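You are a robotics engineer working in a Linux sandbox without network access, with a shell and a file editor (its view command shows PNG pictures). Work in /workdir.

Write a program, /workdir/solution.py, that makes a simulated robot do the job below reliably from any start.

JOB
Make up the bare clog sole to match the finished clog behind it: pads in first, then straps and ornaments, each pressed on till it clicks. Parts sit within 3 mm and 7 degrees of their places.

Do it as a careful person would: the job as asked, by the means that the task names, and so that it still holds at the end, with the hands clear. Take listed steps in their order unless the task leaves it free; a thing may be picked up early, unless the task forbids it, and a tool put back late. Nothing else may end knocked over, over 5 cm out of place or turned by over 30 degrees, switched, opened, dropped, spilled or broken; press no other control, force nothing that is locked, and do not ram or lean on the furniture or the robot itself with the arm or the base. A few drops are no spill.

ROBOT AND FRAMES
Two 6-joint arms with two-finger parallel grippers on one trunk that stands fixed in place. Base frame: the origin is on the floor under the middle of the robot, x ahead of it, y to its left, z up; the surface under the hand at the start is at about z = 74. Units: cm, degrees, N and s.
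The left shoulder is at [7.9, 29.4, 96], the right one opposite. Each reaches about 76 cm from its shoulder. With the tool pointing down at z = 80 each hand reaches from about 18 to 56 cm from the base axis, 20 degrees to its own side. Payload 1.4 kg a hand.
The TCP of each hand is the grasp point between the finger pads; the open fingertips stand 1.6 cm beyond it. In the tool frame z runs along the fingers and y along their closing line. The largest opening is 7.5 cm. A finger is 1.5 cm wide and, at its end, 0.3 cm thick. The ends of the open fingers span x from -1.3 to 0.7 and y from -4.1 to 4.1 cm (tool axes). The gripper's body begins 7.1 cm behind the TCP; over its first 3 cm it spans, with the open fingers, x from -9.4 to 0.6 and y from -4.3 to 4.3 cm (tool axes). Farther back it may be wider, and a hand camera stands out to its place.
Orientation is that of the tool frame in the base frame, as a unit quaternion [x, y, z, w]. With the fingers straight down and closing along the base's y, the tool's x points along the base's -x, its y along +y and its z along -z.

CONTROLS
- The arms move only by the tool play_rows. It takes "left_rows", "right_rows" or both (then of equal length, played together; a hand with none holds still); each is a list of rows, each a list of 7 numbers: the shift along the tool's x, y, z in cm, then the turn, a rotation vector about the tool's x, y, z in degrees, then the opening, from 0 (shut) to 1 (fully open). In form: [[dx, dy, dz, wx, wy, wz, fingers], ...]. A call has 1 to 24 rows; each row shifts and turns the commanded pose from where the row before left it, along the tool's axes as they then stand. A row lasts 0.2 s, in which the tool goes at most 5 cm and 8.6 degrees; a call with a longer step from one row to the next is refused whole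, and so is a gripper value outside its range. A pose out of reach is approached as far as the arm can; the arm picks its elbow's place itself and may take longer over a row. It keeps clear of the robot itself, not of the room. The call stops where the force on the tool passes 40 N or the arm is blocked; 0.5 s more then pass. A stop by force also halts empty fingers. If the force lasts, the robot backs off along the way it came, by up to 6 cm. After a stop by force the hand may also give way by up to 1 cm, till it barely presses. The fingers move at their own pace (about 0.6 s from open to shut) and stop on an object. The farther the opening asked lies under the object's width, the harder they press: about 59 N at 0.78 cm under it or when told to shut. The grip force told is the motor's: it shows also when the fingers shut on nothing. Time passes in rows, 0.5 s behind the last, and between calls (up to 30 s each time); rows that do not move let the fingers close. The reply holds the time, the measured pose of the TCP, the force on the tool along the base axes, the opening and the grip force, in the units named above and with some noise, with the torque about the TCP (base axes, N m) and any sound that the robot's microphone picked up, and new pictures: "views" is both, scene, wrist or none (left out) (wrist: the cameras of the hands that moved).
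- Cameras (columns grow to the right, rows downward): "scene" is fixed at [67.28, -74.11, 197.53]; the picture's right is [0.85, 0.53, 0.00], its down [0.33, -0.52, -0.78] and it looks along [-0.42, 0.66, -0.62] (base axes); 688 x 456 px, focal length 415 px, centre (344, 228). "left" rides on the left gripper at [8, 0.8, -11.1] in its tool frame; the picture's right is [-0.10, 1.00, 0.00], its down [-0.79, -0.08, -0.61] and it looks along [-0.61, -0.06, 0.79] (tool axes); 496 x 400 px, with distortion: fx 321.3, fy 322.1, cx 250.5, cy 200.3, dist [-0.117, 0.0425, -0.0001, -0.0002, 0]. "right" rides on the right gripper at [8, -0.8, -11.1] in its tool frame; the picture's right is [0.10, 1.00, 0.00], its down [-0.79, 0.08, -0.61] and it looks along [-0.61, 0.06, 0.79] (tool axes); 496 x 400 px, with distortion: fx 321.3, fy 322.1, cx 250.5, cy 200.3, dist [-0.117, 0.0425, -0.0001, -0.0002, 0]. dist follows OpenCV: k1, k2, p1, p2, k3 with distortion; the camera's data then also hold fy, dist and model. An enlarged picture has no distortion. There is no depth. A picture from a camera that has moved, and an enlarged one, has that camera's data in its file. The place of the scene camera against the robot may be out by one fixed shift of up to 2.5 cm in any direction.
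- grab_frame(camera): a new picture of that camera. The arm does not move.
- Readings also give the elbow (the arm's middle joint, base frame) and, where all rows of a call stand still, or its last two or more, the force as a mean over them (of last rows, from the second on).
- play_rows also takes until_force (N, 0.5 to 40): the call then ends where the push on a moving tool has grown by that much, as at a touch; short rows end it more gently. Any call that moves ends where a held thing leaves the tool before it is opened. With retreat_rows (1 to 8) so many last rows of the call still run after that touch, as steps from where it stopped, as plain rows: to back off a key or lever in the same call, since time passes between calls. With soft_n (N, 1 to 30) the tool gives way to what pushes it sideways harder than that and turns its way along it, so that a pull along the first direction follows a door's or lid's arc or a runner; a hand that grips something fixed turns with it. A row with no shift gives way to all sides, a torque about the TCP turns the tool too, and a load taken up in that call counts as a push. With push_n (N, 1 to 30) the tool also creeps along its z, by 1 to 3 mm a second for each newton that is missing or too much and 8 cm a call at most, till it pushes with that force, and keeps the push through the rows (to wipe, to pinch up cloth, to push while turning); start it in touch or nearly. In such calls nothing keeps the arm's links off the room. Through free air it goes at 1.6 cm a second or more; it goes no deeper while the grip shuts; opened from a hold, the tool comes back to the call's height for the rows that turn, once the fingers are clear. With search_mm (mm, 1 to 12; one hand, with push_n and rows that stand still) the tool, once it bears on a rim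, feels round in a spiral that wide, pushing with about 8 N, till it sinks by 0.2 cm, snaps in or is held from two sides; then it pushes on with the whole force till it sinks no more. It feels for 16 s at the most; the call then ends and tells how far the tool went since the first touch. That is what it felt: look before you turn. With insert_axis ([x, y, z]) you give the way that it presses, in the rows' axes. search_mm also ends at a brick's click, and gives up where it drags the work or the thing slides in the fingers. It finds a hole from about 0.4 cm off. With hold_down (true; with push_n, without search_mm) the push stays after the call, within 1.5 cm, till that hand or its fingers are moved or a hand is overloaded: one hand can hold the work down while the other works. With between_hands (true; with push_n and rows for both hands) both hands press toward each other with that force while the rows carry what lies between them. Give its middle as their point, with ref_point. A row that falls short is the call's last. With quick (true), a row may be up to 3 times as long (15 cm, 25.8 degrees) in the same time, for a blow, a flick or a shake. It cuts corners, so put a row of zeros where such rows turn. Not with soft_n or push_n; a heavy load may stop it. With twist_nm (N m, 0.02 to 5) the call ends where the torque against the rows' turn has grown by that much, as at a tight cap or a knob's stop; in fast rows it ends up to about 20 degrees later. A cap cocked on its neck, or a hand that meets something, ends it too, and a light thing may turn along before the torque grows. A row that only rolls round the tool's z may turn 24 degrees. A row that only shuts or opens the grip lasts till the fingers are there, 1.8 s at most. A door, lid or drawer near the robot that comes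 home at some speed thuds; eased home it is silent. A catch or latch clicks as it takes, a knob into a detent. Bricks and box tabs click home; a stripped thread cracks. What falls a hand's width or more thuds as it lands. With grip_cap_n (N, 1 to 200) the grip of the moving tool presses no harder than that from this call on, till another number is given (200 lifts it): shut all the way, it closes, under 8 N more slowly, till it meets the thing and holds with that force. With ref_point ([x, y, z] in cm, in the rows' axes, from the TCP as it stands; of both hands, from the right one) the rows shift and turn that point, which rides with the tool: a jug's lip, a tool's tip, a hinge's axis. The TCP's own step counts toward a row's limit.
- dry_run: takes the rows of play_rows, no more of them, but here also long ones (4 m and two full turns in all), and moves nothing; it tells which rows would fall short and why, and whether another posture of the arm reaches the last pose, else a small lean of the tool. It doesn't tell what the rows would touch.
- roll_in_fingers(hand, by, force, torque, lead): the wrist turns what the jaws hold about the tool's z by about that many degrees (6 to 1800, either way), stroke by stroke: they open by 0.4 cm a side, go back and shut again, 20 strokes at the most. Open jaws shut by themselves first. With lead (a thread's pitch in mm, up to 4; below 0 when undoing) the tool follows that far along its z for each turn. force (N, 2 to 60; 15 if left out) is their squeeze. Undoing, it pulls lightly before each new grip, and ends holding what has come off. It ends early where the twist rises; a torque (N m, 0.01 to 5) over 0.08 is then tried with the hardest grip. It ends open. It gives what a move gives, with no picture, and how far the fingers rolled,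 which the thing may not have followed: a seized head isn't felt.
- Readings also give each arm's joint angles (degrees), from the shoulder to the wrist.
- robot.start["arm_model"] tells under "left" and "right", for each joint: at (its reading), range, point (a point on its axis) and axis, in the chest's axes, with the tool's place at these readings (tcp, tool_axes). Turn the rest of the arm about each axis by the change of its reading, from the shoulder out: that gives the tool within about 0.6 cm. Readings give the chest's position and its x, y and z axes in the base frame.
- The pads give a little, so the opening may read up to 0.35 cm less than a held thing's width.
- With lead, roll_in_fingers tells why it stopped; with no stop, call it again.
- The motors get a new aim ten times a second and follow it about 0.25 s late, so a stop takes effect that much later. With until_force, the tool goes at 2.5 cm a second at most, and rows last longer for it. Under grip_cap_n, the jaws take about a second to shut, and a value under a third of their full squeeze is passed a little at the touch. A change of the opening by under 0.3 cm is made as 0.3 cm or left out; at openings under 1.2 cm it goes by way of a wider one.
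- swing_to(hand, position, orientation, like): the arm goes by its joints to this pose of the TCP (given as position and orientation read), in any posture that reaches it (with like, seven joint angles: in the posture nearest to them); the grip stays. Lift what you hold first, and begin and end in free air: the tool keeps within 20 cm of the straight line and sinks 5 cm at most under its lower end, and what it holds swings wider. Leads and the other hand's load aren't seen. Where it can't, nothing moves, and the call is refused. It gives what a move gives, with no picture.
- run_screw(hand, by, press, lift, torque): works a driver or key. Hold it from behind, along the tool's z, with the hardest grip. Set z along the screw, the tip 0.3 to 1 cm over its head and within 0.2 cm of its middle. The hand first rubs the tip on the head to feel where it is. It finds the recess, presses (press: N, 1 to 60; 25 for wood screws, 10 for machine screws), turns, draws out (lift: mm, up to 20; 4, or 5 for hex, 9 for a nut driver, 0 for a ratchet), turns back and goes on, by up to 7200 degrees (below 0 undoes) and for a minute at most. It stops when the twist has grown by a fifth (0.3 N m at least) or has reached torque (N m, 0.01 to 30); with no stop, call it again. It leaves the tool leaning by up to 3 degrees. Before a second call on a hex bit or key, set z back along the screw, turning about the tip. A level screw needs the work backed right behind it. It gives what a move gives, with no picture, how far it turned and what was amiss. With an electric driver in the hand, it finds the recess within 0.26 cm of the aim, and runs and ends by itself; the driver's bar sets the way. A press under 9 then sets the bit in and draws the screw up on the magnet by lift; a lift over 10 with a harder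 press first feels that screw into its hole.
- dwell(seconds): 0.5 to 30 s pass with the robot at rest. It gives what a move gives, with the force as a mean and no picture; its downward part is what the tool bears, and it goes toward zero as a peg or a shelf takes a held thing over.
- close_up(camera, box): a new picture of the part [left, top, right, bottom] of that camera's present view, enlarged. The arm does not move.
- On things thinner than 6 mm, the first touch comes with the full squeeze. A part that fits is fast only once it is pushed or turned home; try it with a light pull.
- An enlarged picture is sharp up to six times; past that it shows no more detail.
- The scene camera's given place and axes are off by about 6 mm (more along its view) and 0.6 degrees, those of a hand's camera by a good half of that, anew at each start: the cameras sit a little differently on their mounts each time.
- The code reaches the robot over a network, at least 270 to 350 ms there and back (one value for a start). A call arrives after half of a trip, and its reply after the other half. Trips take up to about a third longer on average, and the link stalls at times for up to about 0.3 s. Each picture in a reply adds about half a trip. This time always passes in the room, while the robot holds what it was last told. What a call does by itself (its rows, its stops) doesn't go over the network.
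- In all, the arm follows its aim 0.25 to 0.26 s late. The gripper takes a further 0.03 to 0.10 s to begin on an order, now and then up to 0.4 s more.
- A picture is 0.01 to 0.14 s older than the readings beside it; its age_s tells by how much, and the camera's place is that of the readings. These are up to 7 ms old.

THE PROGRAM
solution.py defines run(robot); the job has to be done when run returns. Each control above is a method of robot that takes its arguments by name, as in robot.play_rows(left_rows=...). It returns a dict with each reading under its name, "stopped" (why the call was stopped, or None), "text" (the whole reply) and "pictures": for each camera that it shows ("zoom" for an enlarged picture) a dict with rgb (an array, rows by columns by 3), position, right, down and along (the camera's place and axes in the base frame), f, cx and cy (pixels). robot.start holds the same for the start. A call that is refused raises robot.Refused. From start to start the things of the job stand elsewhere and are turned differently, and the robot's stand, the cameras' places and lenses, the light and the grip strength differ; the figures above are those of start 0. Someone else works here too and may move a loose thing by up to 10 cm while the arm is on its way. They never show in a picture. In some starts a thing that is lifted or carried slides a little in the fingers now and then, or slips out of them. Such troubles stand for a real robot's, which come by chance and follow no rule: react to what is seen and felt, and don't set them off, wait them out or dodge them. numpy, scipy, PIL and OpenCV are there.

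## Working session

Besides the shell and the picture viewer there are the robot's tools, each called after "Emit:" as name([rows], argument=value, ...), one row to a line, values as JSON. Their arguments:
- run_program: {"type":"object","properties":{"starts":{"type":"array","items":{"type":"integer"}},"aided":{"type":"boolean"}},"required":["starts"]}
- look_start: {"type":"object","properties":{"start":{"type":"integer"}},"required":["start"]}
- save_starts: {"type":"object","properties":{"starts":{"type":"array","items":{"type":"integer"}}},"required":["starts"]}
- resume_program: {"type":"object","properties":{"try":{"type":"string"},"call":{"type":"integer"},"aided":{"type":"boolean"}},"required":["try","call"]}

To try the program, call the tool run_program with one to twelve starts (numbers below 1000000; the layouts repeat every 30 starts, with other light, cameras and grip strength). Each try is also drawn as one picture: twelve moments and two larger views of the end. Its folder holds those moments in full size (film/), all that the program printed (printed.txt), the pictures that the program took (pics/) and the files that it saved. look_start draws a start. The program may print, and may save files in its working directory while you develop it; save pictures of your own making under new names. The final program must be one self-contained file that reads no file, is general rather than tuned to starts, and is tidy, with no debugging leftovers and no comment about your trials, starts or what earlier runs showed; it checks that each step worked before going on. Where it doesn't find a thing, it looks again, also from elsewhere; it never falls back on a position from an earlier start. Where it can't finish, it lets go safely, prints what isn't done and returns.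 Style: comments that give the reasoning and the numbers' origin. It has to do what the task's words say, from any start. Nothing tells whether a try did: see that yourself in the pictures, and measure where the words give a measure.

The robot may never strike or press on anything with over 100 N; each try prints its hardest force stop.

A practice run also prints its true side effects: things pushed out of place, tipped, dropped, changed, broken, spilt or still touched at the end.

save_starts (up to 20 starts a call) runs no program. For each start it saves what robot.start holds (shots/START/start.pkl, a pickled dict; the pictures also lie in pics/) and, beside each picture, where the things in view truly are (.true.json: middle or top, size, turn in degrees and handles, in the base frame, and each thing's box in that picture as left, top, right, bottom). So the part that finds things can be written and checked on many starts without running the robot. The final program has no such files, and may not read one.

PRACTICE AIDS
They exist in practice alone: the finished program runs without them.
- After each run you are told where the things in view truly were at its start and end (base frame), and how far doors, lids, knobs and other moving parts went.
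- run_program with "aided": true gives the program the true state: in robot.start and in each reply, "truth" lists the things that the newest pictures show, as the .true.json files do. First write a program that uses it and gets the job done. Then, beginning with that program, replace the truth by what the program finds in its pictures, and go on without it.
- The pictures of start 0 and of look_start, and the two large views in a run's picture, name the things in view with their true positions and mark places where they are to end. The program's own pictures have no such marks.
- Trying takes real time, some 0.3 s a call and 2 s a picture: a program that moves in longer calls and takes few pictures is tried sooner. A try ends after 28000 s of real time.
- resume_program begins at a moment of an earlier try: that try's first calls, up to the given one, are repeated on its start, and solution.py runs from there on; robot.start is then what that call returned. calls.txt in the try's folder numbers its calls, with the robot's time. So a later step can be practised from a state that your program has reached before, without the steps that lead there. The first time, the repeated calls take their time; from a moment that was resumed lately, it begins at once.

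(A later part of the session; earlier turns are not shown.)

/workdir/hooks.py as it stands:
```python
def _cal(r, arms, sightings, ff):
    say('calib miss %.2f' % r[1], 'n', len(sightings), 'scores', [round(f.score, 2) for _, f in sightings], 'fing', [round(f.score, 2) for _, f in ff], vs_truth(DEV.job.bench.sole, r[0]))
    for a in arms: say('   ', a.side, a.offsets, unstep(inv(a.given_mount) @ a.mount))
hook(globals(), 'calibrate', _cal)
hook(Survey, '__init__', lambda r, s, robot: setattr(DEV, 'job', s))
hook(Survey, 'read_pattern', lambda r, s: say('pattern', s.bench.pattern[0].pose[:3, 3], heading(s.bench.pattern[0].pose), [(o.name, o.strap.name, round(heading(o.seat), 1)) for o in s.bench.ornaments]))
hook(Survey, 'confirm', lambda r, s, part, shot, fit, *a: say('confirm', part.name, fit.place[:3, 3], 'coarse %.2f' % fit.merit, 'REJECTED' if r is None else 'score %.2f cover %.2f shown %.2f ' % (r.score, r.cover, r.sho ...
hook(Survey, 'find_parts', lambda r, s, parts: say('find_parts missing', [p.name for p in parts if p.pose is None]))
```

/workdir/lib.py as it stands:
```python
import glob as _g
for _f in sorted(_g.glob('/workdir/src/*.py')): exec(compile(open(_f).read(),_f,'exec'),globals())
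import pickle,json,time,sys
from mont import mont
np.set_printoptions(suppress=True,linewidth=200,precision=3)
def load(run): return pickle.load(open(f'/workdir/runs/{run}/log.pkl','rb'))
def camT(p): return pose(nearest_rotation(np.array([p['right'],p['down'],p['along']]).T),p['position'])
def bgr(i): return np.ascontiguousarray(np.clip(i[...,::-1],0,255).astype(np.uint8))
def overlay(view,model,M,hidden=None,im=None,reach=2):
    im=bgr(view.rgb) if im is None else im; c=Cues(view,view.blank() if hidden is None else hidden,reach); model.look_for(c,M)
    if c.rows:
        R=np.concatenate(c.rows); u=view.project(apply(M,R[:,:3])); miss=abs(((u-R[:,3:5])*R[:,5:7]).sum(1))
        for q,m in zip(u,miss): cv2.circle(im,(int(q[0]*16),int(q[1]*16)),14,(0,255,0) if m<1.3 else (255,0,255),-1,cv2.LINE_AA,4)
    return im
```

```bash
cd /workdir && cat src/e_find.py src/f_plan.py
```

```text
# ----------------------------------------------------------------------------- finding things

WORK_AREA = np.array([(12.0, -42.0), (88.0, 60.0)])      # what the two arms can reach of the bench


def fit_near(thing, shot, place, spread, reaches, others=()):
    """Refine a thing's pose from a guess in the base frame. The fit's `place` is the result there.

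    The spread is given along the level, along the vertical, about the level and about the vertical.
    """
    camera, spread = shot.camera, np.repeat(spread, (2, 1, 2, 1))
    fit = Fit(thing, shot.view, inv(camera) @ place, inv(camera), spread, reaches, shot.hidden(others))
    fit.place = camera @ fit.pose
    return fit


def search_sole(sole, shot):
    """Find the sole anywhere in a picture: match its shape from above, then fit the best matches."""
    cell, corner, half = 0.5, np.array([0.0, -45.0]), 30
    x, y = np.meshgrid(corner[0] + cell * np.arange(200), corner[1] + cell * np.arange(230))
    points = apply(inv(shot.camera), np.stack([x, y, np.full_like(x, BENCH_Z + SOLE_HEIGHT)], -1))
    pixels = shot.view.project(points)
    seen = (shot.view.holds(pixels, 1) & (np.linalg.norm(points[..., :2], axis=-1) < 1.2 * points[..., 2])
            & (sample(shot.hidden(), pixels) == 0)).astype(np.float32)
    colours = sample(shot.view.rgb, pixels)
    wood, mat = likeness("wood", colours) * seen, likeness("mat", colours) * seen
    inner = np.zeros((2 * half + 1, 2 * half + 1), np.float32)
    cv2.fillPoly(inner, [np.round(SOLE_OUTLINE / cell + half).astype(np.int32)], 1)
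    around = cv2.dilate(inner, cv2.getStructuringElement(cv2.MORPH_ELLIPSE, (9, 9))) - inner
    matches = []
    for yaw in range(0, 180, 6):
        spin = cv2.getRotationMatrix2D((half, half), -yaw, 1)
        inside, ring = (cv2.warpAffine(m, spin, m.shape) for m in (inner, around))
        for flip in (1, -1):     # wood inside and mat around count for it, their opposites against it
            match = (cv2.matchTemplate(2 * wood - seen, inside[::flip, ::flip].copy(), cv2.TM_CCORR)
                     + cv2.matchTemplate(mat - 1.5 * wood, ring[::flip, ::flip].copy(), cv2.TM_CCORR))
            _, value, _, spot = cv2.minMaxLoc(match)
            matches.append((value, yaw + 90 - 90 * flip, corner + cell * (np.array(spot) + half)))
    best, tried = None, []
    for _, yaw, spot in sorted(matches, key=lambda m: -m[0]):
        if len(tried) < 5 and not any(abs(wrap(yaw - a)) < 15 and np.linalg.norm(spot - b) < 4 for a, b in tried):
            tried.append((yaw, spot))
            guess = shift(*spot, BENCH_Z + SOLE_HEIGHT) @ turn(z=yaw)
            fit = fit_near(sole, shot, guess, (3, 1.5, 3, 10), (12, 8, 6, 4, 3, 2))
            on_bench = fit.place[2, 3] < guess[2, 3] + 0.6 * RISER[2]      # and so not the finished clog
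            if on_bench and fit.score > 0.75 and fit.count > (best.count if best else 80):
                best = fit
                if best.score > 0.9:
                    break
    return best


def colour_mask(shot, colour):
    """Where the picture has a colour, with stitches filled in and thin fringes taken away."""
    mask, block = (likeness(colour, shot.view.rgb) > 0.5).astype(np.uint8), np.ones((3, 3))
    return cv2.morphologyEx(cv2.morphologyEx(mask, cv2.MORPH_CLOSE, block), cv2.MORPH_OPEN, block)


def fit_part(part, shot, place, spread, reaches, others=()):
    """As fit_near. `merit` also asks that the colour fills the outline and ends there; `shown` is the share in sight."""
    fit = fit_near(part, shot, place, spread, reaches, others)
    free = 1 - shot.hidden(others, 1)
    drawn = part.solid.paint(shot.view, fit.pose, shot.view.blank())
    border = int(0.4 * shot.view.focal[0] / max(fit.pose[2, 3], 5)) + 1
    coloured = colour_mask(shot, part.colour) & free & cv2.dilate(drawn, np.ones((2 * border + 1,) * 2))
    inside = shot.view.holds(shot.view.project(apply(fit.pose, part.solid.points)), 0).mean()
    fit.shown = inside * (drawn & free).sum() / max(drawn.sum(), 1)
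    fit.cover = (drawn & coloured).sum() / max((drawn & free | coloured).sum(), 1)
    fit.merit = fit.score * fit.cover
    return fit


def match_patch(part, shot, patch, floor, others):
    """The best fit of a part resting at height `floor` to a patch of its colour, or None.

    Every rest and heading is drawn over the patch; the two that cover it best are refined.
    """
    view, camera = shot.view, shot.camera
    to_camera, free = inv(camera), 1 - shot.hidden(others, 1)

    def drawn(place):
        return part.solid.paint(view, to_camera @ place, view.blank()) & free

    def ground(mask, z):
        moments = cv2.moments(mask)
        ray = camera[:3, :3] @ view.rays(np.array([moments["m10"], moments["m01"]]) / max(moments["m00"], 1))
        return camera[:3, 3] + ray * (z - camera[2, 3]) / min(ray[2], -0.05)

    guesses, area = [], np.count_nonzero(patch)
    for rest in part.rests:
        middle = apply(rest, part.solid.points.mean(0))
        spot = ground(patch, floor + middle[2])
        if not (WORK_AREA[0] < spot[:2]).all() or not (spot[:2] < WORK_AREA[1]).all():
            return None
        for yaw in range(0, part.symmetry if lean(rest) < 45 else 360, 15):
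            place = shift(*spot) @ turn(z=yaw) @ shift(*-middle) @ rest
            mask = drawn(place)
            if not 0.15 < np.count_nonzero(mask) / area < 6:
                break
            place = shift(*(spot - ground(mask, spot[2]))) @ place
            mask = drawn(place)
            guesses.append((np.count_nonzero(mask & patch) / np.count_nonzero(mask | patch), place))
    fits = [fit_part(part, shot, place, (1, 0.15, 0.5, 15), (6, 4, 3, 2), others)
            for cover, place in sorted(guesses, key=lambda g: -g[0])[:2] if cover > 0.45]
    return max(fits, key=lambda fit: fit.merit, default=None)


def search_part(part, shot, floor, others=()):
    """Likely places of a part resting at height `floor`, best first. Known things (`others`) are left out."""
    mask = colour_mask(shot, part.colour) & (1 - shot.hidden(others, 1))
    count, labels, stats, _ = cv2.connectedComponentsWithStats(mask)
    fits = [match_patch(part, shot, (labels == i).astype(np.uint8), floor, others)
            for i in range(1, count) if stats[i, 4] > 40]
    return sorted((fit for fit in fits if fit and fit.merit > 0.35 and fit.shown > 0.6), key=lambda fit: -fit.merit)


# ----------------------------------------------------------------------------- planning

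HOVER = 2.5          # the last look before a grip or a fit is from this far above it
BACK_OUT = 3.0       # having let go, the fingers first draw back this far along their length


class Block:
    """A box that is only ever in the way."""

    def __init__(self, place, low, high):
        self.pose, self.boxes = place, [(np.array(low), np.array(high))]
        corners = np.array([(high[0], high[1]), (low[0], high[1]), (low[0], low[1]), (high[0], low[1])])
        self.paint = Solid.prism(corners, [(low[2], 1), (high[2], 1)]).paint


def gap_between(thing, balls):
    """The least gap between a thing's boxes and balls (x, y, z, radius in the base frame)."""
    points, gap = apply(inv(thing.pose), balls[:, :3]), np.inf
    for low, high in thing.boxes:
        out = np.maximum(low - points, points - high)
        gap = min(gap, (np.linalg.norm(np.maximum(out, 0), axis=1) + np.minimum(out.max(1), 0) - balls[:, 3]).min())
    return gap


class Bench:
    """What is known to lie where."""

    def __init__(self):
        self.pads, self.straps, self.ornaments = make_parts()
        self.parts = self.pads + self.straps + self.ornaments
        self.sole = Sole(self.parts)
        self.pattern = []         # the riser and the finished clog on it
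        self.mat = np.zeros((WORK_AREA[1] - WORK_AREA[0]).astype(int), np.uint8)      # 1 cm cells seen to be mat
        self.mat_outline = None
        # The plate that the arms stand on and the mast, as the scene camera shows them.
        self.robot = [Block(np.eye(4), (-20, -48, 80), (11, 48, 92)), Block(np.eye(4), (-20, -4, 80), (3, 4, 200))]
        # Things may be moved unseen, so hands travel above them all: at first above the finished clog.
        self.ceiling = BENCH_Z + RISER[2] + CLOG_HEIGHT

    def things(self, *without):
        return [t for t in [self.sole] + self.parts + self.pattern if t.pose is not None and t not in without]

    def known(self, *without):
        return [(thing, thing.pose) for thing in self.things(*without)]

    def loose(self):
        return [part for part in self.parts if not part.seated]

    def clearance(self, balls, *without):
        return min(gap_between(thing, balls) for thing in self.things(*without) + self.robot)

    def in_front(self, thing, place, shot):
        """The known things that may hide some of a thing at this place from the camera."""
        ends, eye = apply(place, thing.solid.points[::5]), shot.camera[:3, 3]
        ends = ends[ends[:, 2] >= np.median(ends[:, 2])]
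        points = np.vstack([eye + share * (ends - eye) for share in np.linspace(0.3, 0.97, 16)])
        return [(other, other.pose) for other in self.things(thing)
                if gap_between(other, np.c_[points, np.zeros(len(points))]) < 0]

    def note_mat(self, shot):
        cells = np.moveaxis(np.indices(self.mat.shape), 0, -1) + WORK_AREA[0] + 0.5
        points = apply(inv(shot.camera), np.dstack([cells, np.full(self.mat.shape, BENCH_Z)]))
        pixels = shot.view.project(points)
        seen = shot.view.holds(pixels) & (np.linalg.norm(points[..., :2], axis=-1) < points[..., 2])
        self.mat |= seen & (sample(colour_mask(shot, "mat") & (1 - shot.hidden()), pixels) > 0)
        cells = np.argwhere(cv2.erode(self.mat, np.ones((3, 3))))
        if len(cells):
            self.mat_outline = cv2.convexHull((cells + WORK_AREA[0] + 0.5).astype(np.float32))

    def beyond_mat(self, points):
        """How far the farthest of these points lies outside the mat. There stand other people's things."""
        return max((-cv2.pointPolygonTest(self.mat_outline, tuple(map(float, p[:2])), True) for p in points), default=0)


def moved_balls(place, balls):
    return np.c_[apply(place, balls[:, :3]), balls[:, 3]]


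def part_balls(part):
    return np.c_[part.solid.points[::5], np.zeros(len(part.solid.points[::5]))]


def grip_from_above(tilt, lowest, band):
    """Tool pose whose fingers close along y, reach down to `lowest`, and bear on a band of heights around x = 0."""
    tool = turn(y=-tilt) @ DOWN
    (z0, front, back0, _), (z1, _, back1, _) = Fingers.SECTIONS[:2]
    along, across = (k.ravel() for k in np.mgrid[0:1:30j, 0:1:15j])
    width = front - back0 - (back1 - back0) * along
    face = apply(tool, np.c_[front - across * width, 0 * along, z0 + (z1 - z0) * along])
    rise = lowest - face[:, 2].min()
    bearing = (face[:, 2] + rise > band[0]) & (face[:, 2] + rise < band[1])
    return shift(-np.average(face[bearing, 0], weights=width[bearing]), 0, rise) @ tool


class Grasp:
    """A way to hold a part: the tool's pose in the part's frame, the width held and the opening before."""

    def __init__(self, tool, width):
        self.tool, self.width, self.opening = tool, width, min(width + 1.6, FULL_OPENING)

    def spun(self, angle):
        return Grasp(turn(z=angle) @ self.tool, self.width)

    def centred(self, held):
        """Where a part that stood at `held` in the tool's frame is once the fingers have shut on it."""
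        x, _, z, _, pitch, _ = unstep(held @ self.tool)
        return step((x, 0, z, 0, pitch, 0)) @ inv(self.tool)


def top_grasps(part, tilt):
    """The grips for seating a part. They leave free as much of a pad or ornament as has to go in first."""
    if isinstance(part, Strap):      # across the crown, so that both feet are pushed alike
        return [Grasp(turn(z=90) @ grip_from_above(tilt, part.height - 1.3, (part.height - 0.4, part.height)), part.width)]
    if isinstance(part, Pad):
        tool = grip_from_above(tilt, 0.42, (0, part.height))
        return [Grasp(tool, part.width), Grasp(turn(z=90) @ tool, part.length)]
    return [Grasp(turn(z=spin) @ grip_from_above(tilt, 0.22, (0, part.height)), part.width)
            for spin in range(0, part.symmetry, 30)]


def leg_grasp(strap, side, facing, tilt):
    """The grip on the straight part of one leg of a lying strap."""
    tool = shift(1.2, side * strap.half_span) @ turn(z=facing) @ grip_from_above(tilt, 1.0, (0, 2))
    return Grasp(inv(LYING) @ tool, 0.4)


class Move:
    """One arm takes a part and brings it to `to`: a pose on the mat, or in the sole's frame if it is `home`."""

    def __init__(self, arm, grasp, to, home):
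        self.arm, self.grasp, self.to, self.home = arm, grasp, to, home


class Planner:
    """Chooses the arm and the grip. The tool can only lean about its closing line, which keeps the
    fingers flat on the part; leaning forwards adds up to 17 cm of reach."""

    TILTS = (-16, -8, 0, 8, 16, 23, 30, 36, 41)      # at 41 degrees the camera is 2 cm above the mat
    STRAP_TILTS = TILTS + (48, 55)                    # a strap is held higher up
    # A lying strap is taken with the tool leaning 46 degrees over its crown, and turned up till it is
    # 6 degrees short of upright: that leaves the camera, then the gripper, 2 cm above the mat. It
    # drops the rest by itself, as the highest strap does from anywhere within 15 degrees.
    RIGHTING_TILT = 46
    NEARLY_UP = shift(x=1) @ turn(y=6) @ shift(x=-1)
    EXTRA_MOVE = 4.0          # the cost of putting a part down and taking it up again

    def __init__(self, arms, bench):
        self.arms, self.bench = arms, bench
        self.failed = []      # (part, arm, lean of the tool) of moves that went wrong

    def cost(self, arm, part, place, grasp, slack=False):
        """How awkward it is to hold the part there, coming from above and backing out; infinite if impossible.

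        A plan keeps margins in hand; with `slack`, as it is carried out, they may be used up.
        """
        tool, margin, least_gap = place @ grasp.tool, *((1.0, -0.3) if slack else (4.0, 0.15))
        q, backed = arm.solve(tool, None, margin), tool @ shift(z=-BACK_OUT)
        if q is None or any(arm.solve(at, q, margin) is None for at in (shift(z=HOVER) @ tool, backed)):
            return np.inf
        balls = np.vstack([moved_balls(at, Fingers(grasp.opening).balls) for at in (tool, backed)])
        under = [self.bench.sole, getattr(part, "strap", None)] if place[2, 3] > BENCH_Z + 2 else []
        gap = min(self.bench.clearance(balls, part, *under), (balls[:, 2] - BENCH_Z - balls[:, 3])[balls[:, 3] > 1].min() - 1)
        if gap < least_gap:
            return np.inf
        outside = self.bench.beyond_mat(balls[(balls[:, 3] > 1.4) & (balls[:, 2] - balls[:, 3] < BENCH_Z + 7)])
        failures = sum(p is part and a is arm and abs(angle - lean(tool)) < 4 for p, a, angle in self.failed)
        return (max(55 - q[2], 0) / 8 + (q[5] / 90) ** 2 + ((q[4] - 90) / 35) ** 2 + (180 - lean(tool)) / 20
                + 2 * max(1 - gap, 0) + max(outside - 2, 0) + 2 * failures)

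    def cheapest(self, arm, part, place, grasp):
        """The cost and turn of the best of the part's like-looking headings."""
        return min((self.cost(arm, part, place @ turn(z=spin), grasp), spin) for spin in range(0, 360, part.symmetry))

    def ways_to_hold(self, part, place, tilts):
        """(cost, arm, grasp) for an upright part, the cheapest first."""
        ways = [(cost + grasp.width / 4, arm, grasp.spun(spin)) for arm in self.arms for tilt in tilts
                for grasp in top_grasps(part, tilt) for cost, spin in [self.cheapest(arm, part, place, grasp)]]
        return sorted((way for way in ways if way[0] < np.inf), key=lambda way: way[0])

    def ways_to_take_lying(self, strap, place, facings, tilts):
        ways = [(self.cost(arm, strap, place, grasp), arm, grasp)
                for arm in self.arms for side in (-1, 1) for facing in facings for tilt in tilts
                for grasp in [leg_grasp(strap, side, facing, tilt)]]
        return sorted((way for way in ways if way[0] < np.inf), key=lambda way: way[0])

    def ways_to_seat(self, part):
        """A leaning tool sees the seat badly and can't press hard, so here its lean counts for more."""
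        seat = self.bench.sole.pose @ part.seat
        return sorted(((cost + ((180 - lean(grasp.tool)) / 18) ** 2, arm, grasp)
                       for cost, arm, grasp in self.ways_to_hold(part, seat, self.TILTS)), key=lambda way: way[0])

    def straight_home(self, part, place, seatings):
        """The cost and the best single move from there to the part's seat."""
        best = (np.inf, None)
        for cost, arm, grasp in seatings:
            if cost < best[0]:
                more, spin = self.cheapest(arm, part, place, grasp)
                if cost + more < best[0]:
                    best = (cost + more, Move(arm, grasp.spun(spin), part.seat @ turn(z=-spin), True))
        return best

    def to_the_mat(self, part, start, ways, rest, onward):
        """The cost and the best move to a free spot of the mat, `onward` being the cost of going on from there."""
        sole, best, usable = self.bench.sole, (np.inf, None), 0
        spots = [start] + [np.array((x, y)) for x in range(24, 60, 4) for y in range(-24, 44, 4)]

        def detour(spot):       # both arms work best 35 cm from their shoulders
            return (np.linalg.norm(spot - start) / 20 + np.linalg.norm(spot - sole.pose[:2, 3]) / 40
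                    + sum(max(np.linalg.norm(spot - arm.points[0, :2]) - 42, 0) for arm in {way[1] for way in ways[:1]}) / 6)

        for spot in sorted(spots, key=detour) if ways else []:
            if self.bench.clearance(np.array([(*spot, BENCH_Z + 1, 0)]), part) < 4:
                continue
            options = []
            for yaw in range(0, 360, 30):
                place = shift(*spot, BENCH_Z) @ turn(z=yaw) @ rest
                balls = moved_balls(place, part_balls(part))
                if self.bench.clearance(balls, part) > 2.5 and self.bench.beyond_mat(balls[::4]) < 0:
                    options += [(cost + self.cost(arm, part, place, grasp), Move(arm, grasp, place, False))
                                for cost, arm, grasp in ways[:3]]
            options = [(cost + detour(spot) + onward(move.to), move)
                       for cost, move in sorted(options, key=lambda option: option[0])[:6] if cost < np.inf]
            best = min([best] + options, key=lambda option: option[0])
            usable += any(cost < np.inf for cost, _ in options)
            if usable == 8:
                break
        return best

    def next_move(self, part):
        start, seatings = part.pose[:2, 3], self.ways_to_seat(part)
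        if not seatings:
            raise Setback("no arm reaches its seat")

        def home_from(place):
            return self.straight_home(part, place, seatings[:4])[0]

        def ways_to_right(place):
            return self.ways_to_take_lying(part, place, [180], [self.RIGHTING_TILT])

        if lean(part.pose) < 45:
            cost, move = self.straight_home(part, part.pose, seatings)
            if cost > seatings[0][0] + self.EXTRA_MOVE + 2:      # it may be better to hand it on by way of the mat
                ways = self.ways_to_hold(part, part.pose, self.STRAP_TILTS if isinstance(part, Strap) else self.TILTS)
                relay_cost, relay = self.to_the_mat(part, start, ways, np.eye(4), home_from)
                move = relay if relay_cost + self.EXTRA_MOVE / 2 < cost else move
        else:
            _, move = self.to_the_mat(part, start, ways_to_right(part.pose), self.NEARLY_UP,
                                      lambda place: min(home_from(place @ inv(self.NEARLY_UP)), 40))
            if not move:      # no room or reach to right it where it is: lay it down elsewhere first
                _, move = self.to_the_mat(part, start, self.ways_to_take_lying(part, part.pose, [0, 180], self.TILTS), LYING,
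                                          lambda place: min([way[0] for way in ways_to_right(place)], default=np.inf))
        if not move:
            raise Setback("no arm reaches it")
        return move

    def way_out(self, arm):
        """A move that puts down what the arm holds, standing or lying as it now hangs."""
        part, place = arm.part, arm.tool() @ arm.held
        ways = [(0, arm, Grasp(inv(arm.held), arm.gap))]
        for rest in sorted(part.rests + (self.NEARLY_UP,), key=lambda rest: abs(lean(rest) - lean(place))):
            _, move = self.to_the_mat(part, place[:2, 3], ways, rest, lambda place: 0)
            if move:
                return move
        raise Setback("there is nowhere to put it down")
```

```bash
cd /workdir && cat src/g_survey.py
```

```text
# ----------------------------------------------------------------------------- getting about and looking


class Survey:
    """Moves the hands through free air, and finds out with their cameras where everything is."""

    # Spots to look at, each seen with about 15 cm around it: first the middle of the mat, then its margins.
    SPOTS = [(44, 12), (30, 8), (58, 10), (56, 34), (42, 36), (28, 34), (28, -12), (42, -12), (56, -12),
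             (68, -10), (56, -28), (40, -30), (24, -26), (20, 0), (20, 22), (24, 46), (42, 50), (60, 48),
             (70, 36), (68, 22), (66, 2)]

    def __init__(self, robot):
        self.arms = self.left, self.right = Arm(robot, "left"), Arm(robot, "right")
        self.bench = Bench()
        self.busy = list(self.arms)      # the arms that aren't parked
        self.sole_in_doubt = True

    def gaps(self, arm, q, opening=None):
        """How far the hand and its load would be from the known things, and above the ceiling."""
        balls = Fingers(max(arm.opening, opening or 0, arm.gap)).balls
        if arm.part:
            balls = np.vstack([balls, moved_balls(arm.held, part_balls(arm.part))])
        balls = moved_balls(arm.tool(q), balls)
        return self.bench.clearance(balls, arm.part), (balls[:, 2] - balls[:, 3]).min() - self.bench.ceiling

    def way_up(self, arm, q, opening=None):
        """Angles that lead from these to above the ceiling.

        Backing out along the fingers keeps their place in the camera's view; where something is in
        the way of that, the hand goes straight up, and beyond its reach it raises the shoulder.
        """
        path = [q]
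        while len(path) < 20:
            q = path[-1]
            tool, (gap, over) = arm.tool(q), self.gaps(arm, q, opening)
            if over > 1 and gap > 1.5:
                break
            steps = [arm.solve(goal, q, 1.0) for goal in (tool @ shift(z=-2), shift(z=2) @ tool)] + [q - (0, 2.5, 0, 0, 0, 0)]
            path.append(max((q for q in steps if q is not None), key=lambda q: min(self.gaps(arm, q, opening)[0], 1.5)))
        return path

    def go(self, arm, path, opening=None):
        arm.follow(path, opening, learn=False)
        if arm.stopped:
            raise Setback("the arm was stopped on its way")

    def travel(self, arm, goal, opening=None):
        """Rise and go to these angles by the joints, with the shoulder raised as far as is needed to clear all."""
        rise = self.way_up(arm, arm.q)
        if len(rise) > 1:
            self.go(arm, rise[1:])
        routes = [(arm.q + up, goal + up) for degrees in (0, 3, 6, 10, 15, 22) for up in [np.array([0, -degrees, 0, 0, 0, 0])]]
        # Close to the shoulder there is no room to raise it: there the hand goes round, 32 cm out and 22 up.
        routes += [(np.r_[arm.q[0], 10, 90, 80, 90, q6], np.r_[goal[0], 10, 90, 80, 90, goal[5]]) for q6 in (arm.q[5], goal[5])]
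        best = (-np.inf, None)
        for route in routes:
            path = []
            for a, b in zip((arm.q, *route), (*route, goal)):
                way = difference(arm.tool(b), arm.tool(a))
                count = int(np.ceil(max(np.linalg.norm(way[:3]) / 3, np.abs(b - a).max() / 6.5)))
                path += [a + (b - a) * (i + 1) / count for i in range(count)]
            room = min(min(np.subtract(self.gaps(arm, q, opening), (1, 0))) - 5 * (not arm.allows(q, 0)) for q in path + [goal])
            best = max(best, (room, path), key=lambda option: option[0])
            if room > 0:
                break
        self.go(arm, best[1] + [goal], opening)

    def use(self, arm):
        """Only one arm is over the work at a time; the other waits beside its shoulder, 22 cm up."""
        for other in self.busy:
            if other is not arm:
                self.travel(other, other.solve(shift(26, 1.37 * other.points[0, 1], BENCH_Z + 23) @ DOWN))
        self.busy = [arm] if arm else []

    def look(self, arm, point, distance, yaw=0, tilt=0, roll=0):
        """A picture with the point a little above the fingertips, from as near the wished angles as can be."""
        out = np.asarray(point) - arm.points[0]
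        bearing = np.degrees(np.arctan2(out[1], out[0]))
        for _, more, lean_more, scale in sorted((abs(a) / 2 + abs(b) + 60 * abs(c - 1), a, b, c) for a in (0, -25, 25)
                                                for b in range(-24, 57, 8) for c in (1, 0.85, 1.2, 1.45)):
            tool = turn(z=bearing) @ turn(y=-tilt - lean_more) @ turn(x=roll) @ turn(z=yaw + more) @ DOWN
            tool = shift(*(point - apply(tool @ arm.mount, scale * distance * unit(np.array([0, -0.3, 1]))))) @ tool
            q = arm.solve(tool)
            if q is not None and tilt + lean_more < 45 and min(self.gaps(arm, q)) > 2:
                self.use(arm)
                self.travel(arm, q, None if arm.part else 0.5)
                shot = arm.shoot()
                self.bench.note_mat(shot)
                return shot
        return None

    def look_at(self, point, distance):
        """As look, with the nearer arm if it can."""
        for arm in sorted(self.arms, key=lambda arm: np.linalg.norm(arm.points[0] - point) - 8 * (arm in self.busy)):
            shot = self.look(arm, point, distance)
            if shot:
                return shot
        return None

    def shots(self, spots, z=BENCH_Z):
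        for spot in spots:
            shot = self.look_at(np.array([*spot, z]), 32)
            if shot:
                yield shot

    def find_sole(self):
        sole = self.bench.sole
        spots = ([] if sole.pose is None else [sole.pose[:2, 3]]) + self.SPOTS
        for shot in self.shots(spots, BENCH_Z + SOLE_HEIGHT):
            fit = search_sole(sole, shot)
            if fit:
                self.sole_in_doubt = False
                return sole.put(fit.place)
        raise Setback("the sole is nowhere to be seen")

    def calibrate(self):
        """Show each camera its own fingers and the sole from seven sides."""
        sole = self.bench.sole
        for _ in range(4):
            self.find_sole()
            sightings, finger_fits = [], []
            for arm in sorted(self.arms, key=lambda arm: arm not in self.busy):
                for yaw, tilt, roll, distance in ((0, 0, 0, 28), (50, 10, 0, 28), (75, 25, 12, 28), (10, 30, 20, 36),
                                                  (-10, 30, -20, 28), (-75, 20, -12, 28), (-45, 0, 0, 34)):
                    shot = self.look(arm, sole.pose[:3, 3], distance, yaw, tilt, roll)
                    fit = shot and fit_near(sole, shot, sole.pose, (2, 1.5, 3, 4), (24, 16, 10, 6, 4, 3, 2))
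                    if shot and fit.score < 0.8:
                        fit = search_sole(sole, shot)
                    if fit:
                        sightings.append((shot, fit))
                        sole.put(fit.place)
                finger_fits += [(arm, fit) for fit in self.see_fingers(arm)]
            if all(sum(shot.arm is arm for shot, _ in sightings) >= 4 for arm in self.arms):
                place, miss = calibrate(self.arms, sightings, finger_fits)
                sole.put(place)
                if miss < 0.4:       # more than that, and the sole was moved meanwhile
                    return
        raise Setback("the cameras could not be calibrated")

    def see_fingers(self, arm):
        """Fits of the fingers' outline. Wide open, their distance apart also tells how far away they are."""
        arm.set_fingers(FULL_OPENING)
        shot = arm.shoot()
        tool, spread = inv(arm.mount), (0.4, 0.4, 0.4, 0.3, 0.3, 0.3)
        fit = Fit(shot.fingers, shot.view, tool, tool, spread, (14, 10, 6, 4, 3, 2))
        if fit.score < 0.6:
            return []
        zoom = arm.zoom(shot, arm.tool()[:3, 3], 11)
        return [Fit(zoom.fingers, zoom.view, tool, tool, spread, (4, 3, 2), start=fit.pose)]

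    def close_up(self, shot, part, place):
        return shot.arm.zoom(shot, apply(place, part.solid.points.mean(0)), 1.6 * np.ptp(part.solid.points, axis=0).max() + 3)

    def confirm(self, part, shot, place):
        """Refit a likely part in an enlarged picture; gives its pose if it fits well, and better than the other pad."""
        zoom, others = self.close_up(shot, part, place), self.bench.in_front(part, place, shot)
        rivals = [pad for pad in self.bench.pads if isinstance(part, Pad) and pad is not part and not pad.seated]
        fits = [fit_part(kind, zoom, place, (0.5, 0.2, 1, 10), (12, 8, 5, 3, 2), others) for kind in [part] + rivals]
        return fits[0].place if fits[0].merit > 0.45 and fits[0].merit >= max(fit.merit for fit in fits) else None

    def read_pattern(self):
        """Find the finished clog behind the sole, and read off which strap carries the flower, and how."""
        bench = self.bench
        pads, straps, ornaments = make_parts()
        clog, flower, top = Sole(pads + straps), ornaments[-1], BENCH_Z + RISER[2] + SOLE_HEIGHT
        for part in clog.parts:
            part.seated = True
        x, y = bench.sole.pose[:2, 3]
        for shot in self.shots([(max(x + 18, 60) + a, y + b) for a in (0, 8, -8) for b in (0, -12, 12)], top):
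            guesses = [fit.place @ turn(z=spin) @ inv(strap.seat) for strap in straps[1:] for spin in (0, 180)
                       for fit in search_part(strap, shot, top - strap.depth)[:1] if lean(fit.place) < 45]
            fits = [fit_near(clog, shot, guess, (1, 0.3, 1, 6), (12, 8, 6, 4, 3, 2)) for guess in guesses]
            fit = max(fits, key=lambda fit: fit.count, default=None)
            if not fit or fit.score < 0.45 or fit.count < 50:
                continue
            clog.put(fit.place)
            zoom = shot.arm.zoom(shot, apply(straps[1].pose, (0, 0, straps[1].height)), 14)
            clog.put(fit_near(clog, zoom, clog.pose, (0.3, 0.2, 0.7, 3), (10, 6, 4, 3, 2)).place)
            fits = [(fit_part(flower, zoom, strap.pose @ shift(z=strap.height) @ turn(z=spin), (0.5, 0.4, 1, 15),
                              (12, 8, 5, 3, 2)), i) for i, strap in enumerate(straps) for spin in (0, 20, 40)]
            fit, chosen = max(fits, key=lambda pair: pair[0].merit)
            if fit.merit > 0.3:
                break
        else:
            raise Setback("the finished clog is nowhere to be seen")
        half = np.array(RISER) / 2
        bench.pattern = [Block(clog.pose, (-half[0], -half[1], BENCH_Z - top), (half[0], half[1], 0)),
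                         Block(clog.pose, (-0.5, -4.5, 0), (10.2, 4.5, 6.4))]
        bench.ceiling = BENCH_Z + CLOG_HEIGHT
        *brass, flower = bench.ornaments
        for i, strap in enumerate(bench.straps):
            ornament = flower if i == chosen else brass.pop()
            ornament.strap, ornament.seat = strap, strap.seat @ shift(z=strap.height + 0.06)
        flower.seat = flower.seat @ turn(z=wrap(heading(inv(clog.pose) @ fit.place), 60))

    def missing(self):
        held = [arm.part for arm in self.arms]
        bench = self.bench      # the big parts come first, since they carry brass too
        return [part for part in bench.straps + bench.pads + bench.ornaments if part.pose is None and part not in held]

    def scan(self, shot):
        """Look in a picture for the parts whose place isn't known."""
        for part in self.missing():
            for fit in search_part(part, shot, BENCH_Z, self.bench.known())[:3]:
                part.pose = self.confirm(part, shot, fit.place)
                if part.pose is not None:
                    break

    def has_gone(self, thing, colour, shot):
        """Whether a picture shows the place of a thing, but hardly any of its colour there."""
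        seen = inv(shot.camera) @ thing.pose
        points = apply(seen, thing.solid.points)
        if points[:, 2].min() < 6 or shot.view.holds(shot.view.project(points)).mean() < 0.7:
            return False
        drawn = thing.solid.paint(shot.view, seen, shot.view.blank())
        shown = drawn & (1 - shot.hidden(self.bench.in_front(thing, thing.pose, shot)))
        return shown.sum() > 0.6 * drawn.sum() and (shown & colour_mask(shot, colour)).sum() < 0.15 * shown.sum()

    def update(self, shot):
        """Someone may have moved things: forget those that a picture shows to be gone, and look for them in it."""
        for part in self.bench.loose():
            if part.pose is not None and self.has_gone(part, part.colour, shot):
                part.lose(part.pose[:3, 3])
        self.scan(shot)

    def find_parts(self, wanted):
        """Look for the missing parts, first where they were last. Only `wanted` has to be found."""
        spots = [part.last for part in self.missing() if part.last is not None]
        shots = self.shots(spots + self.SPOTS * (wanted.pose is None))
        while self.missing() and (shot := next(shots, None)):
            self.scan(shot)
        for part in self.missing():
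            part.last = None
        if wanted.pose is None:
            raise Setback("it is nowhere to be seen")
```

```bash
cd /workdir && cat src/h_job.py; cat replay.py; cat x4.py | head -60; ls runs | tail -20
```

```text
# ----------------------------------------------------------------------------- the job


class Job(Survey):
    """Takes the parts one by one and presses them home."""

    def __init__(self, robot):
        super().__init__(robot)
        self.planner = Planner(self.arms, self.bench)

    def way_down(self, arm, tool, opening=None):
        """Angles that lead from above the ceiling to HOVER above a pose of the tool."""
        q = arm.solve(shift(z=HOVER) @ tool, margin=1.0)
        if q is None:
            raise Setback("it is out of reach")
        return self.way_up(arm, q, opening)[::-1]

    def approach(self, arm, tool, opening=None):
        """Go to where the way down to a pose begins, and check from there that all is as it was."""
        top = self.way_down(arm, tool, opening)[0]
        self.use(arm)
        self.travel(arm, top, opening)
        shot = arm.shoot()
        self.update(shot)
        return shot

    def descend(self, arm, part, place, grasp):
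        if self.planner.cost(arm, part, place, grasp, slack=True) == np.inf:
            raise Setback("the way down is no longer free")
        way = self.way_down(arm, place @ grasp.tool)
        self.go(arm, way[1:] or way)
        return arm.shoot()

    def sight(self, part, shot, expected):
        """Refit a loose part. If it has been moved, the plan for it is void."""
        if part.pose is not None:
            others = self.bench.in_front(part, part.pose, shot)
            fit = fit_part(part, shot, part.pose, (0.7, 0.15, 0.5, 6), (14, 10, 6, 4, 3, 2), others)
            part.pose = self.confirm(part, shot, fit.place) if fit.merit > 0.2 else None
        if part.pose is None:
            part.lose(expected[:3, 3])
            self.scan(shot)
        if part.pose is None or np.linalg.norm((part.pose - expected)[:3, 3]) > 2:
            raise Setback("it was not where it had been seen")
        # Found afresh, it may have come out turned by a like-looking angle.
        spin = heading(inv(part.pose) @ expected)
        part.pose = level(part.pose) @ turn(z=spin - (0 if part.symmetry == 30 else wrap(spin, part.symmetry)))

    def see_sole(self, shot, spread, reaches):
        sole = self.bench.sole
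        fit = fit_near(sole, shot, sole.pose, spread, reaches)
        if fit.score < 0.6:
            self.sole_in_doubt = True
            raise Setback("the sole was not where it had been seen")
        sole.put(fit.place)

    def see_held(self, arm, shot, spread):
        """Refit the part in the fingers. They fix it across their faces; along those it may slide and turn."""
        part, tool = arm.part, inv(arm.mount)
        zoom = self.close_up(shot, part, arm.tool() @ arm.held)
        zoom.part = shot.part = None
        guess, (slide, pivot) = tool @ arm.held, spread
        fit = Fit(part, zoom.view, guess, tool, (slide, 0.05, slide, 0.5, pivot, 0.7), (12, 8, 5, 3, 2), zoom.hidden())
        if fit.score < 0.75:
            slid = (0.6, 0.1, 0.6, 1, 10, 2)
            starts = [Fit(part, shot.view, guess, tool, slid, (10, 6, 4, 3), shot.hidden(),
                          tool @ shift(z=1) @ turn(y=angle) @ shift(z=-1) @ arm.held).pose for angle in (0, -7, 7, -16, 16)]
            other = max((Fit(part, zoom.view, guess, tool, slid, (8, 5, 3, 2), zoom.hidden(), start) for start in starts),
                        key=lambda fit: fit.count)
            fit = other if other.count > 1.2 * fit.count else fit
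        if fit.score < 0.3:
            raise Setback("it can't be made out in the fingers")
        shot.part = part
        shot.held = arm.held = arm.mount @ fit.pose

    def pick(self, part, move):
        arm, grasp, planned = move.arm, move.grasp, part.pose
        self.sight(part, self.approach(arm, planned @ grasp.tool, grasp.opening), planned)
        self.sight(part, self.descend(arm, part, part.pose, grasp), part.pose)
        goal = part.pose @ grasp.tool
        arm.glide(shift(z=0.3) @ goal)
        arm.creep(goal)
        held = grasp.centred(inv(arm.tool()) @ part.pose)
        arm.set_fingers(0)
        # The pads give, so the gap reads up to 0.35 less than the width held.
        if not max(grasp.width - 0.45, 0.15) < arm.gap < grasp.width + 0.25:
            part.lose(part.pose[:3, 3])
            self.let_go(arm, grasp.opening)
            raise Setback("the fingers didn't shut on it as they should")
        arm.part, arm.held, arm.grip_gap, part.pose = part, held, arm.gap, None
        arm.glide(shift(z=HOVER) @ goal)
        self.see_held(arm, arm.shoot(), (0.15, 2))

    def let_go(self, arm, opening):
        arm.part = None
        arm.set_fingers(opening)
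        arm.glide(arm.tool() @ shift(z=-BACK_OUT))

    def put_down(self, move):
        arm, part = move.arm, move.arm.part
        grasp = Grasp(inv(arm.held), arm.gap)
        self.approach(arm, move.to @ grasp.tool)
        if self.bench.clearance(moved_balls(move.to, part_balls(part))) < 1:
            raise Setback("the spot for it is no longer free")
        self.descend(arm, part, move.to, grasp)
        arm.glide(shift(z=0.5) @ move.to @ grasp.tool)
        arm.touch_down(1.5)
        arm.nudge(arm.tool(), 1 - arm.load)      # the tool would sink by a centimetre as it let go
        part.pose = level(arm.tool() @ arm.held)
        part.pose[2, 3] = level(move.to)[2, 3] if lean(move.to) > 45 else BENCH_Z
        self.let_go(arm, grasp.opening)

    def offset(self, arm, seat):
        """The held part's pose from its seat, as a step."""
        return unstep(inv(self.bench.sole.pose @ seat) @ arm.tool() @ arm.held)

    def feel_in(self, arm, seat):
        """Steer the part over its hole, bearing on the rim with about 3 N, till it sinks in."""
        part, sole, touches, resting = arm.part, self.bench.sole, 0, 0
        for i in range(60):
            if i % 5 == 0:
                shot = arm.shoot()
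                self.see_held(arm, shot, (0.05, 0.7))
                self.see_sole(shot, (0.15, 0.1, 0.3, 0.5), (6, 4, 3, 2))
            off = self.offset(arm, seat)
            sunk = part.depth - off[2]
            # Heights are known to 0.15 cm only, so half the depth will do if it stays there.
            resting = resting + 1 if sunk > part.caught / 2 else 0
            if sunk > part.caught or resting > 6 or arm.clicked:
                return
            touching = arm.load > (0.6 if sunk > -0.2 else 1.2) * TOUCH
            touches += touching
            # If it doesn't find the hole where the pictures put it, it tries in a widening spiral.
            aside = turn(z=35 * touches)[:2, 0] * np.clip(0.012 * (touches - 4), 0, 0.25)
            if not touching:
                off[2] = off[2] - 0.3 if np.linalg.norm(off[:2] - aside) < 0.2 else part.depth + 0.1
            arm.nudge(sole.pose @ seat @ shift(*aside, off[2]) @ inv(arm.held), 0.6 * (TOUCH - arm.load) * touching)
        raise Setback("it didn't go into its hole")

    def seat(self, move):
        arm, part, sole = move.arm, move.arm.part, self.bench.sole

        def above(height):
            return sole.pose @ move.to @ shift(z=part.depth + height)

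        shot = self.approach(arm, above(0) @ inv(arm.held))
        self.see_held(arm, shot, (0.1, 1.5))
        self.see_sole(shot, (0.7, 0.3, 0.7, 2), (14, 10, 6, 4, 3, 2))
        self.see_sole(self.descend(arm, part, above(0), Grasp(inv(arm.held), arm.gap)), (0.3, 0.15, 0.4, 1), (10, 6, 4, 3, 2))
        arm.glide(above(0.4) @ inv(arm.held))
        arm.clicked = False
        self.feel_in(arm, move.to)
        arm.touch_down(part.depth)
        if isinstance(part, Pad):
            self.press_pad(arm, move)
        else:
            arm.press(apply(arm.tool(), arm.held[:3, 3]), 30)
            if not arm.clicked:
                arm.glide(above(HOVER) @ inv(arm.held), 0.4)
                raise Setback("it didn't click")
            self.let_go(arm, move.grasp.opening)
        part.seated = True
        sole.put(sole.pose)
        self.check_seated(part, arm.shoot())

    def press_pad(self, arm, move):
        """The fingers that hold a pad come to rest on the sole, so it is let go and pressed with their tips."""
        middle = apply(self.bench.sole.pose @ move.to, (0, 0, arm.part.height))
        self.let_go(arm, move.grasp.opening)
        arm.set_fingers(0)
        tips = apply(arm.tool(), [(x, 0, TIP) for x in Fingers.SECTIONS[0][1:3]])
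        goal = shift(*(middle - (*tips.mean(0)[:2], tips[:, 2].min()))) @ arm.tool()
        arm.glide(shift(z=0.6) @ goal)
        arm.touch_down(1.5)
        arm.press(middle, 21)
        arm.glide(goal @ shift(z=-BACK_OUT - 2))

    def measure(self, part, shot):
        """How far a seated part is from its place, in cm and degrees; None if it doesn't show there."""
        sole = self.bench.sole
        fit = fit_near(sole, shot, sole.pose, (0.4, 0.2, 0.5, 1.5), (12, 8, 6, 4, 3, 2))
        if fit.score < 0.6:
            return None
        sole.put(fit.place)
        zoom, others = self.close_up(shot, part, part.pose), self.bench.in_front(part, part.pose, shot)
        fit = fit_near(part, zoom, part.pose, (0.3, 0.1, 4 if isinstance(part, Pad) else 1, 4), (24, 16, 10, 6, 4, 3, 2), others)
        off = unstep(inv(part.pose) @ fit.place)
        return (np.linalg.norm(off[:3]), np.linalg.norm(off[3:])) if fit.score > 0.4 else None

    def check_seated(self, part, shot):
        """A pad that lies on the rim of its recess is 0.6 too high, or leans by 6 degrees or more."""
        off = self.measure(part, shot) or self.measure(part, self.look_at(part.pose[:3, 3], 24))
        if not shot.arm.clicked and (off is None or off[0] > 0.25 or off[1] > 4):
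            part.seated, part.pose = False, part.pose @ shift(z=part.depth / 2)
            raise Setback("it doesn't sit right")

    def bring_home(self, part):
        """One move after another till the part is seated; after a setback, go on from how things then are."""
        for _ in range(14):
            move = None
            try:
                if self.sole_in_doubt:
                    self.find_sole()
                for arm in self.arms:
                    if arm.part:
                        self.put_down(self.planner.way_out(arm))
                self.find_parts(part)
                move = self.planner.next_move(part)
                self.pick(part, move)
                (self.seat if move.home else self.put_down)(move)
            except Setback as trouble:
                print(f"The {part.name}: {trouble}.")
                if move:
                    self.planner.failed.append((part, move.arm, lean(move.grasp.tool)))
            if part.seated:
                return
        raise Setback(f"the {part.name} could not be seated")

    def make_up_clog(self):
        bench = self.bench
        self.calibrate()
        self.read_pattern()
        # Low straps go before high ones, and so do their ornaments: then the fingers have most room.
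        for part in bench.pads + bench.straps + sorted(bench.ornaments, key=lambda ornament: ornament.strap.height):
            self.bring_home(part)

    def finish(self):
        for arm in self.arms:
            if arm.part:
                self.put_down(self.planner.way_out(arm))
        self.use(None)


def run(robot):
    job = Job(robot)
    for stage in (job.make_up_clog, job.finish):
        try:
            stage()
        except (Setback, robot.Refused) as trouble:
            print(f"Stopped: {trouble}.")
    left = [part.name for part in job.bench.loose()]
    print("Not done: " + ", ".join(left) + "." if left else "The clog is made up.")
"""python3 replay.py RUN  : run the current src offline on the recorded replies; import for DEV.fits / show()"""
exec(open('/workdir/lib.py').read())
for _f in('dev.py','hooks.py'): exec(compile(open('/workdir/'+_f).read(),_f,'exec'),globals())
class End(BaseException): pass
def dec(r): return {**r,'pictures':{k:{**p,'rgb':cv2.imdecode(p['rgb'],1)} for k,p in r['pictures'].items()}}
class Fake:
    def __init__(s,run,upto): s.R=pickle.load(open(f'/workdir/runs/{run}/replies.pkl','rb')); s.start=dec(s.R[0][2]); s.i=0; s.upto=upto
    def __getattr__(s,name):
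        def call(**kw):
            s.i+=1
            if s.i>=len(s.R) or s.i>s.upto: raise End
            if s.R[s.i][0]!=name: print('DIVERGED at',s.i,name,s.R[s.i][0]); raise End
            return dec(s.R[s.i][2])
        return call
def replay(r,upto=1e9):
    DEV.replay=True
    try: run(Fake(r,upto))
    except End: pass
def show(calls,out='v/a.png',cols=3,scale=1,best=True):
    ims=[];labs=[]
    for n in calls:
        F=[f for f in DEV.fits if f[0]==n]
        if not F:
            ims.append(bgr(list(DEV.replies[n][2]['pictures'].values())[0]['rgb']));labs.append(n);continue
        im=bgr(F[0][2].view.rgb); by={}
        for f in F:
            k=id(f[1]) if best else id(f)
            if k not in by or f[3].count>=by[k][3].count*.9: by[k]=f
        for _,thing,shot,f,hid in by.values(): overlay(shot.view,thing,f.pose,hid,im)
        ims.append(im); labs.append('%d '%n+' '.join('%.2f'%f[3].score for f in by.values()))
    cv2.imwrite(out,mont(ims,cols,scale,labs))
if __name__=='__main__':
    calls=[int(c) for c in sys.argv[2:]]
    if calls:
        import io,contextlib
        with contextlib.redirect_stdout(io.StringIO()): replay(sys.argv[1],max(calls))
        show(calls)
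    else: replay(sys.argv[1])
resume('018_start1', 491)
_job_run = _run
def _run(robot):
    _job_run(robot)
    job = DEV.job; b = job.bench; arm = job.left; pad = b.pads[1]
    clog = b.pattern[0].pose
    for nm, P in (('own', b.sole.pose), ('model', clog)):
        for k, (tilt, dist) in enumerate(((0, 22), (40, 22))):
            p = apply(P @ pad.seat, (0, 0, 0.7))
            shot = job.look(arm, p, dist, 0, tilt)
            if shot: snap('%s%d' % (nm, k), arm.zoom(shot, p, 9))
    # pull test
    g = Grasp(grip_from_above(0, 0.62, (0, 0.8)), 4.2)
    place = b.sole.pose @ pad.seat
    spin = min((0, 180), key=lambda s: abs((arm.solve(place @ turn(z=s) @ g.tool) if arm.solve(place @ turn(z=s) @ g.tool) is not None else np.full(6, 999))[5]))
    goal = place @ turn(z=spin) @ g.tool
    way = job.approach(arm, shift(z=2) @ goal, g.opening); job.go(arm, way)
    job.see_seat(arm, arm.shoot(), (0.3, 0.15, 0.4, 1), (8, 6, 4, 3, 2))
    goal = b.sole.pose @ pad.seat @ turn(z=spin) @ g.tool
    arm.glide(shift(z=0.4) @ goal)
    for _ in range(15):
        arm.nudge(shift(z=-0.3) @ goal); say('down', difference(arm.tool(), goal), arm.force)
        if arm.force[2] > 3: break
    arm.play([arm.aim] * 5, 0); say('gap', arm.gap)
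    for h in (0.5, 1, 1.5, 2.5):
        arm.glide(shift(z=h) @ goal, 0.3); snap('pull%s' % h, arm.shoot()); say('pull', h, difference(arm.tool(), goal), arm.force, arm.gap, [(k, v[0]['centre'], v[0]['tilt']) for k, v in DEV.truth.items() if k in ('round clog pad', 'bare clog sole')])
007_start2
007_start4
008_start11
008_start12
008_start17
009_start16
010_start4
011_start11
011_start4
012_start2
012_start5
013_start2
013_start5
014_start3
015_start3
016_start3
017_start16
017_start9
018_start1
019_start1
```

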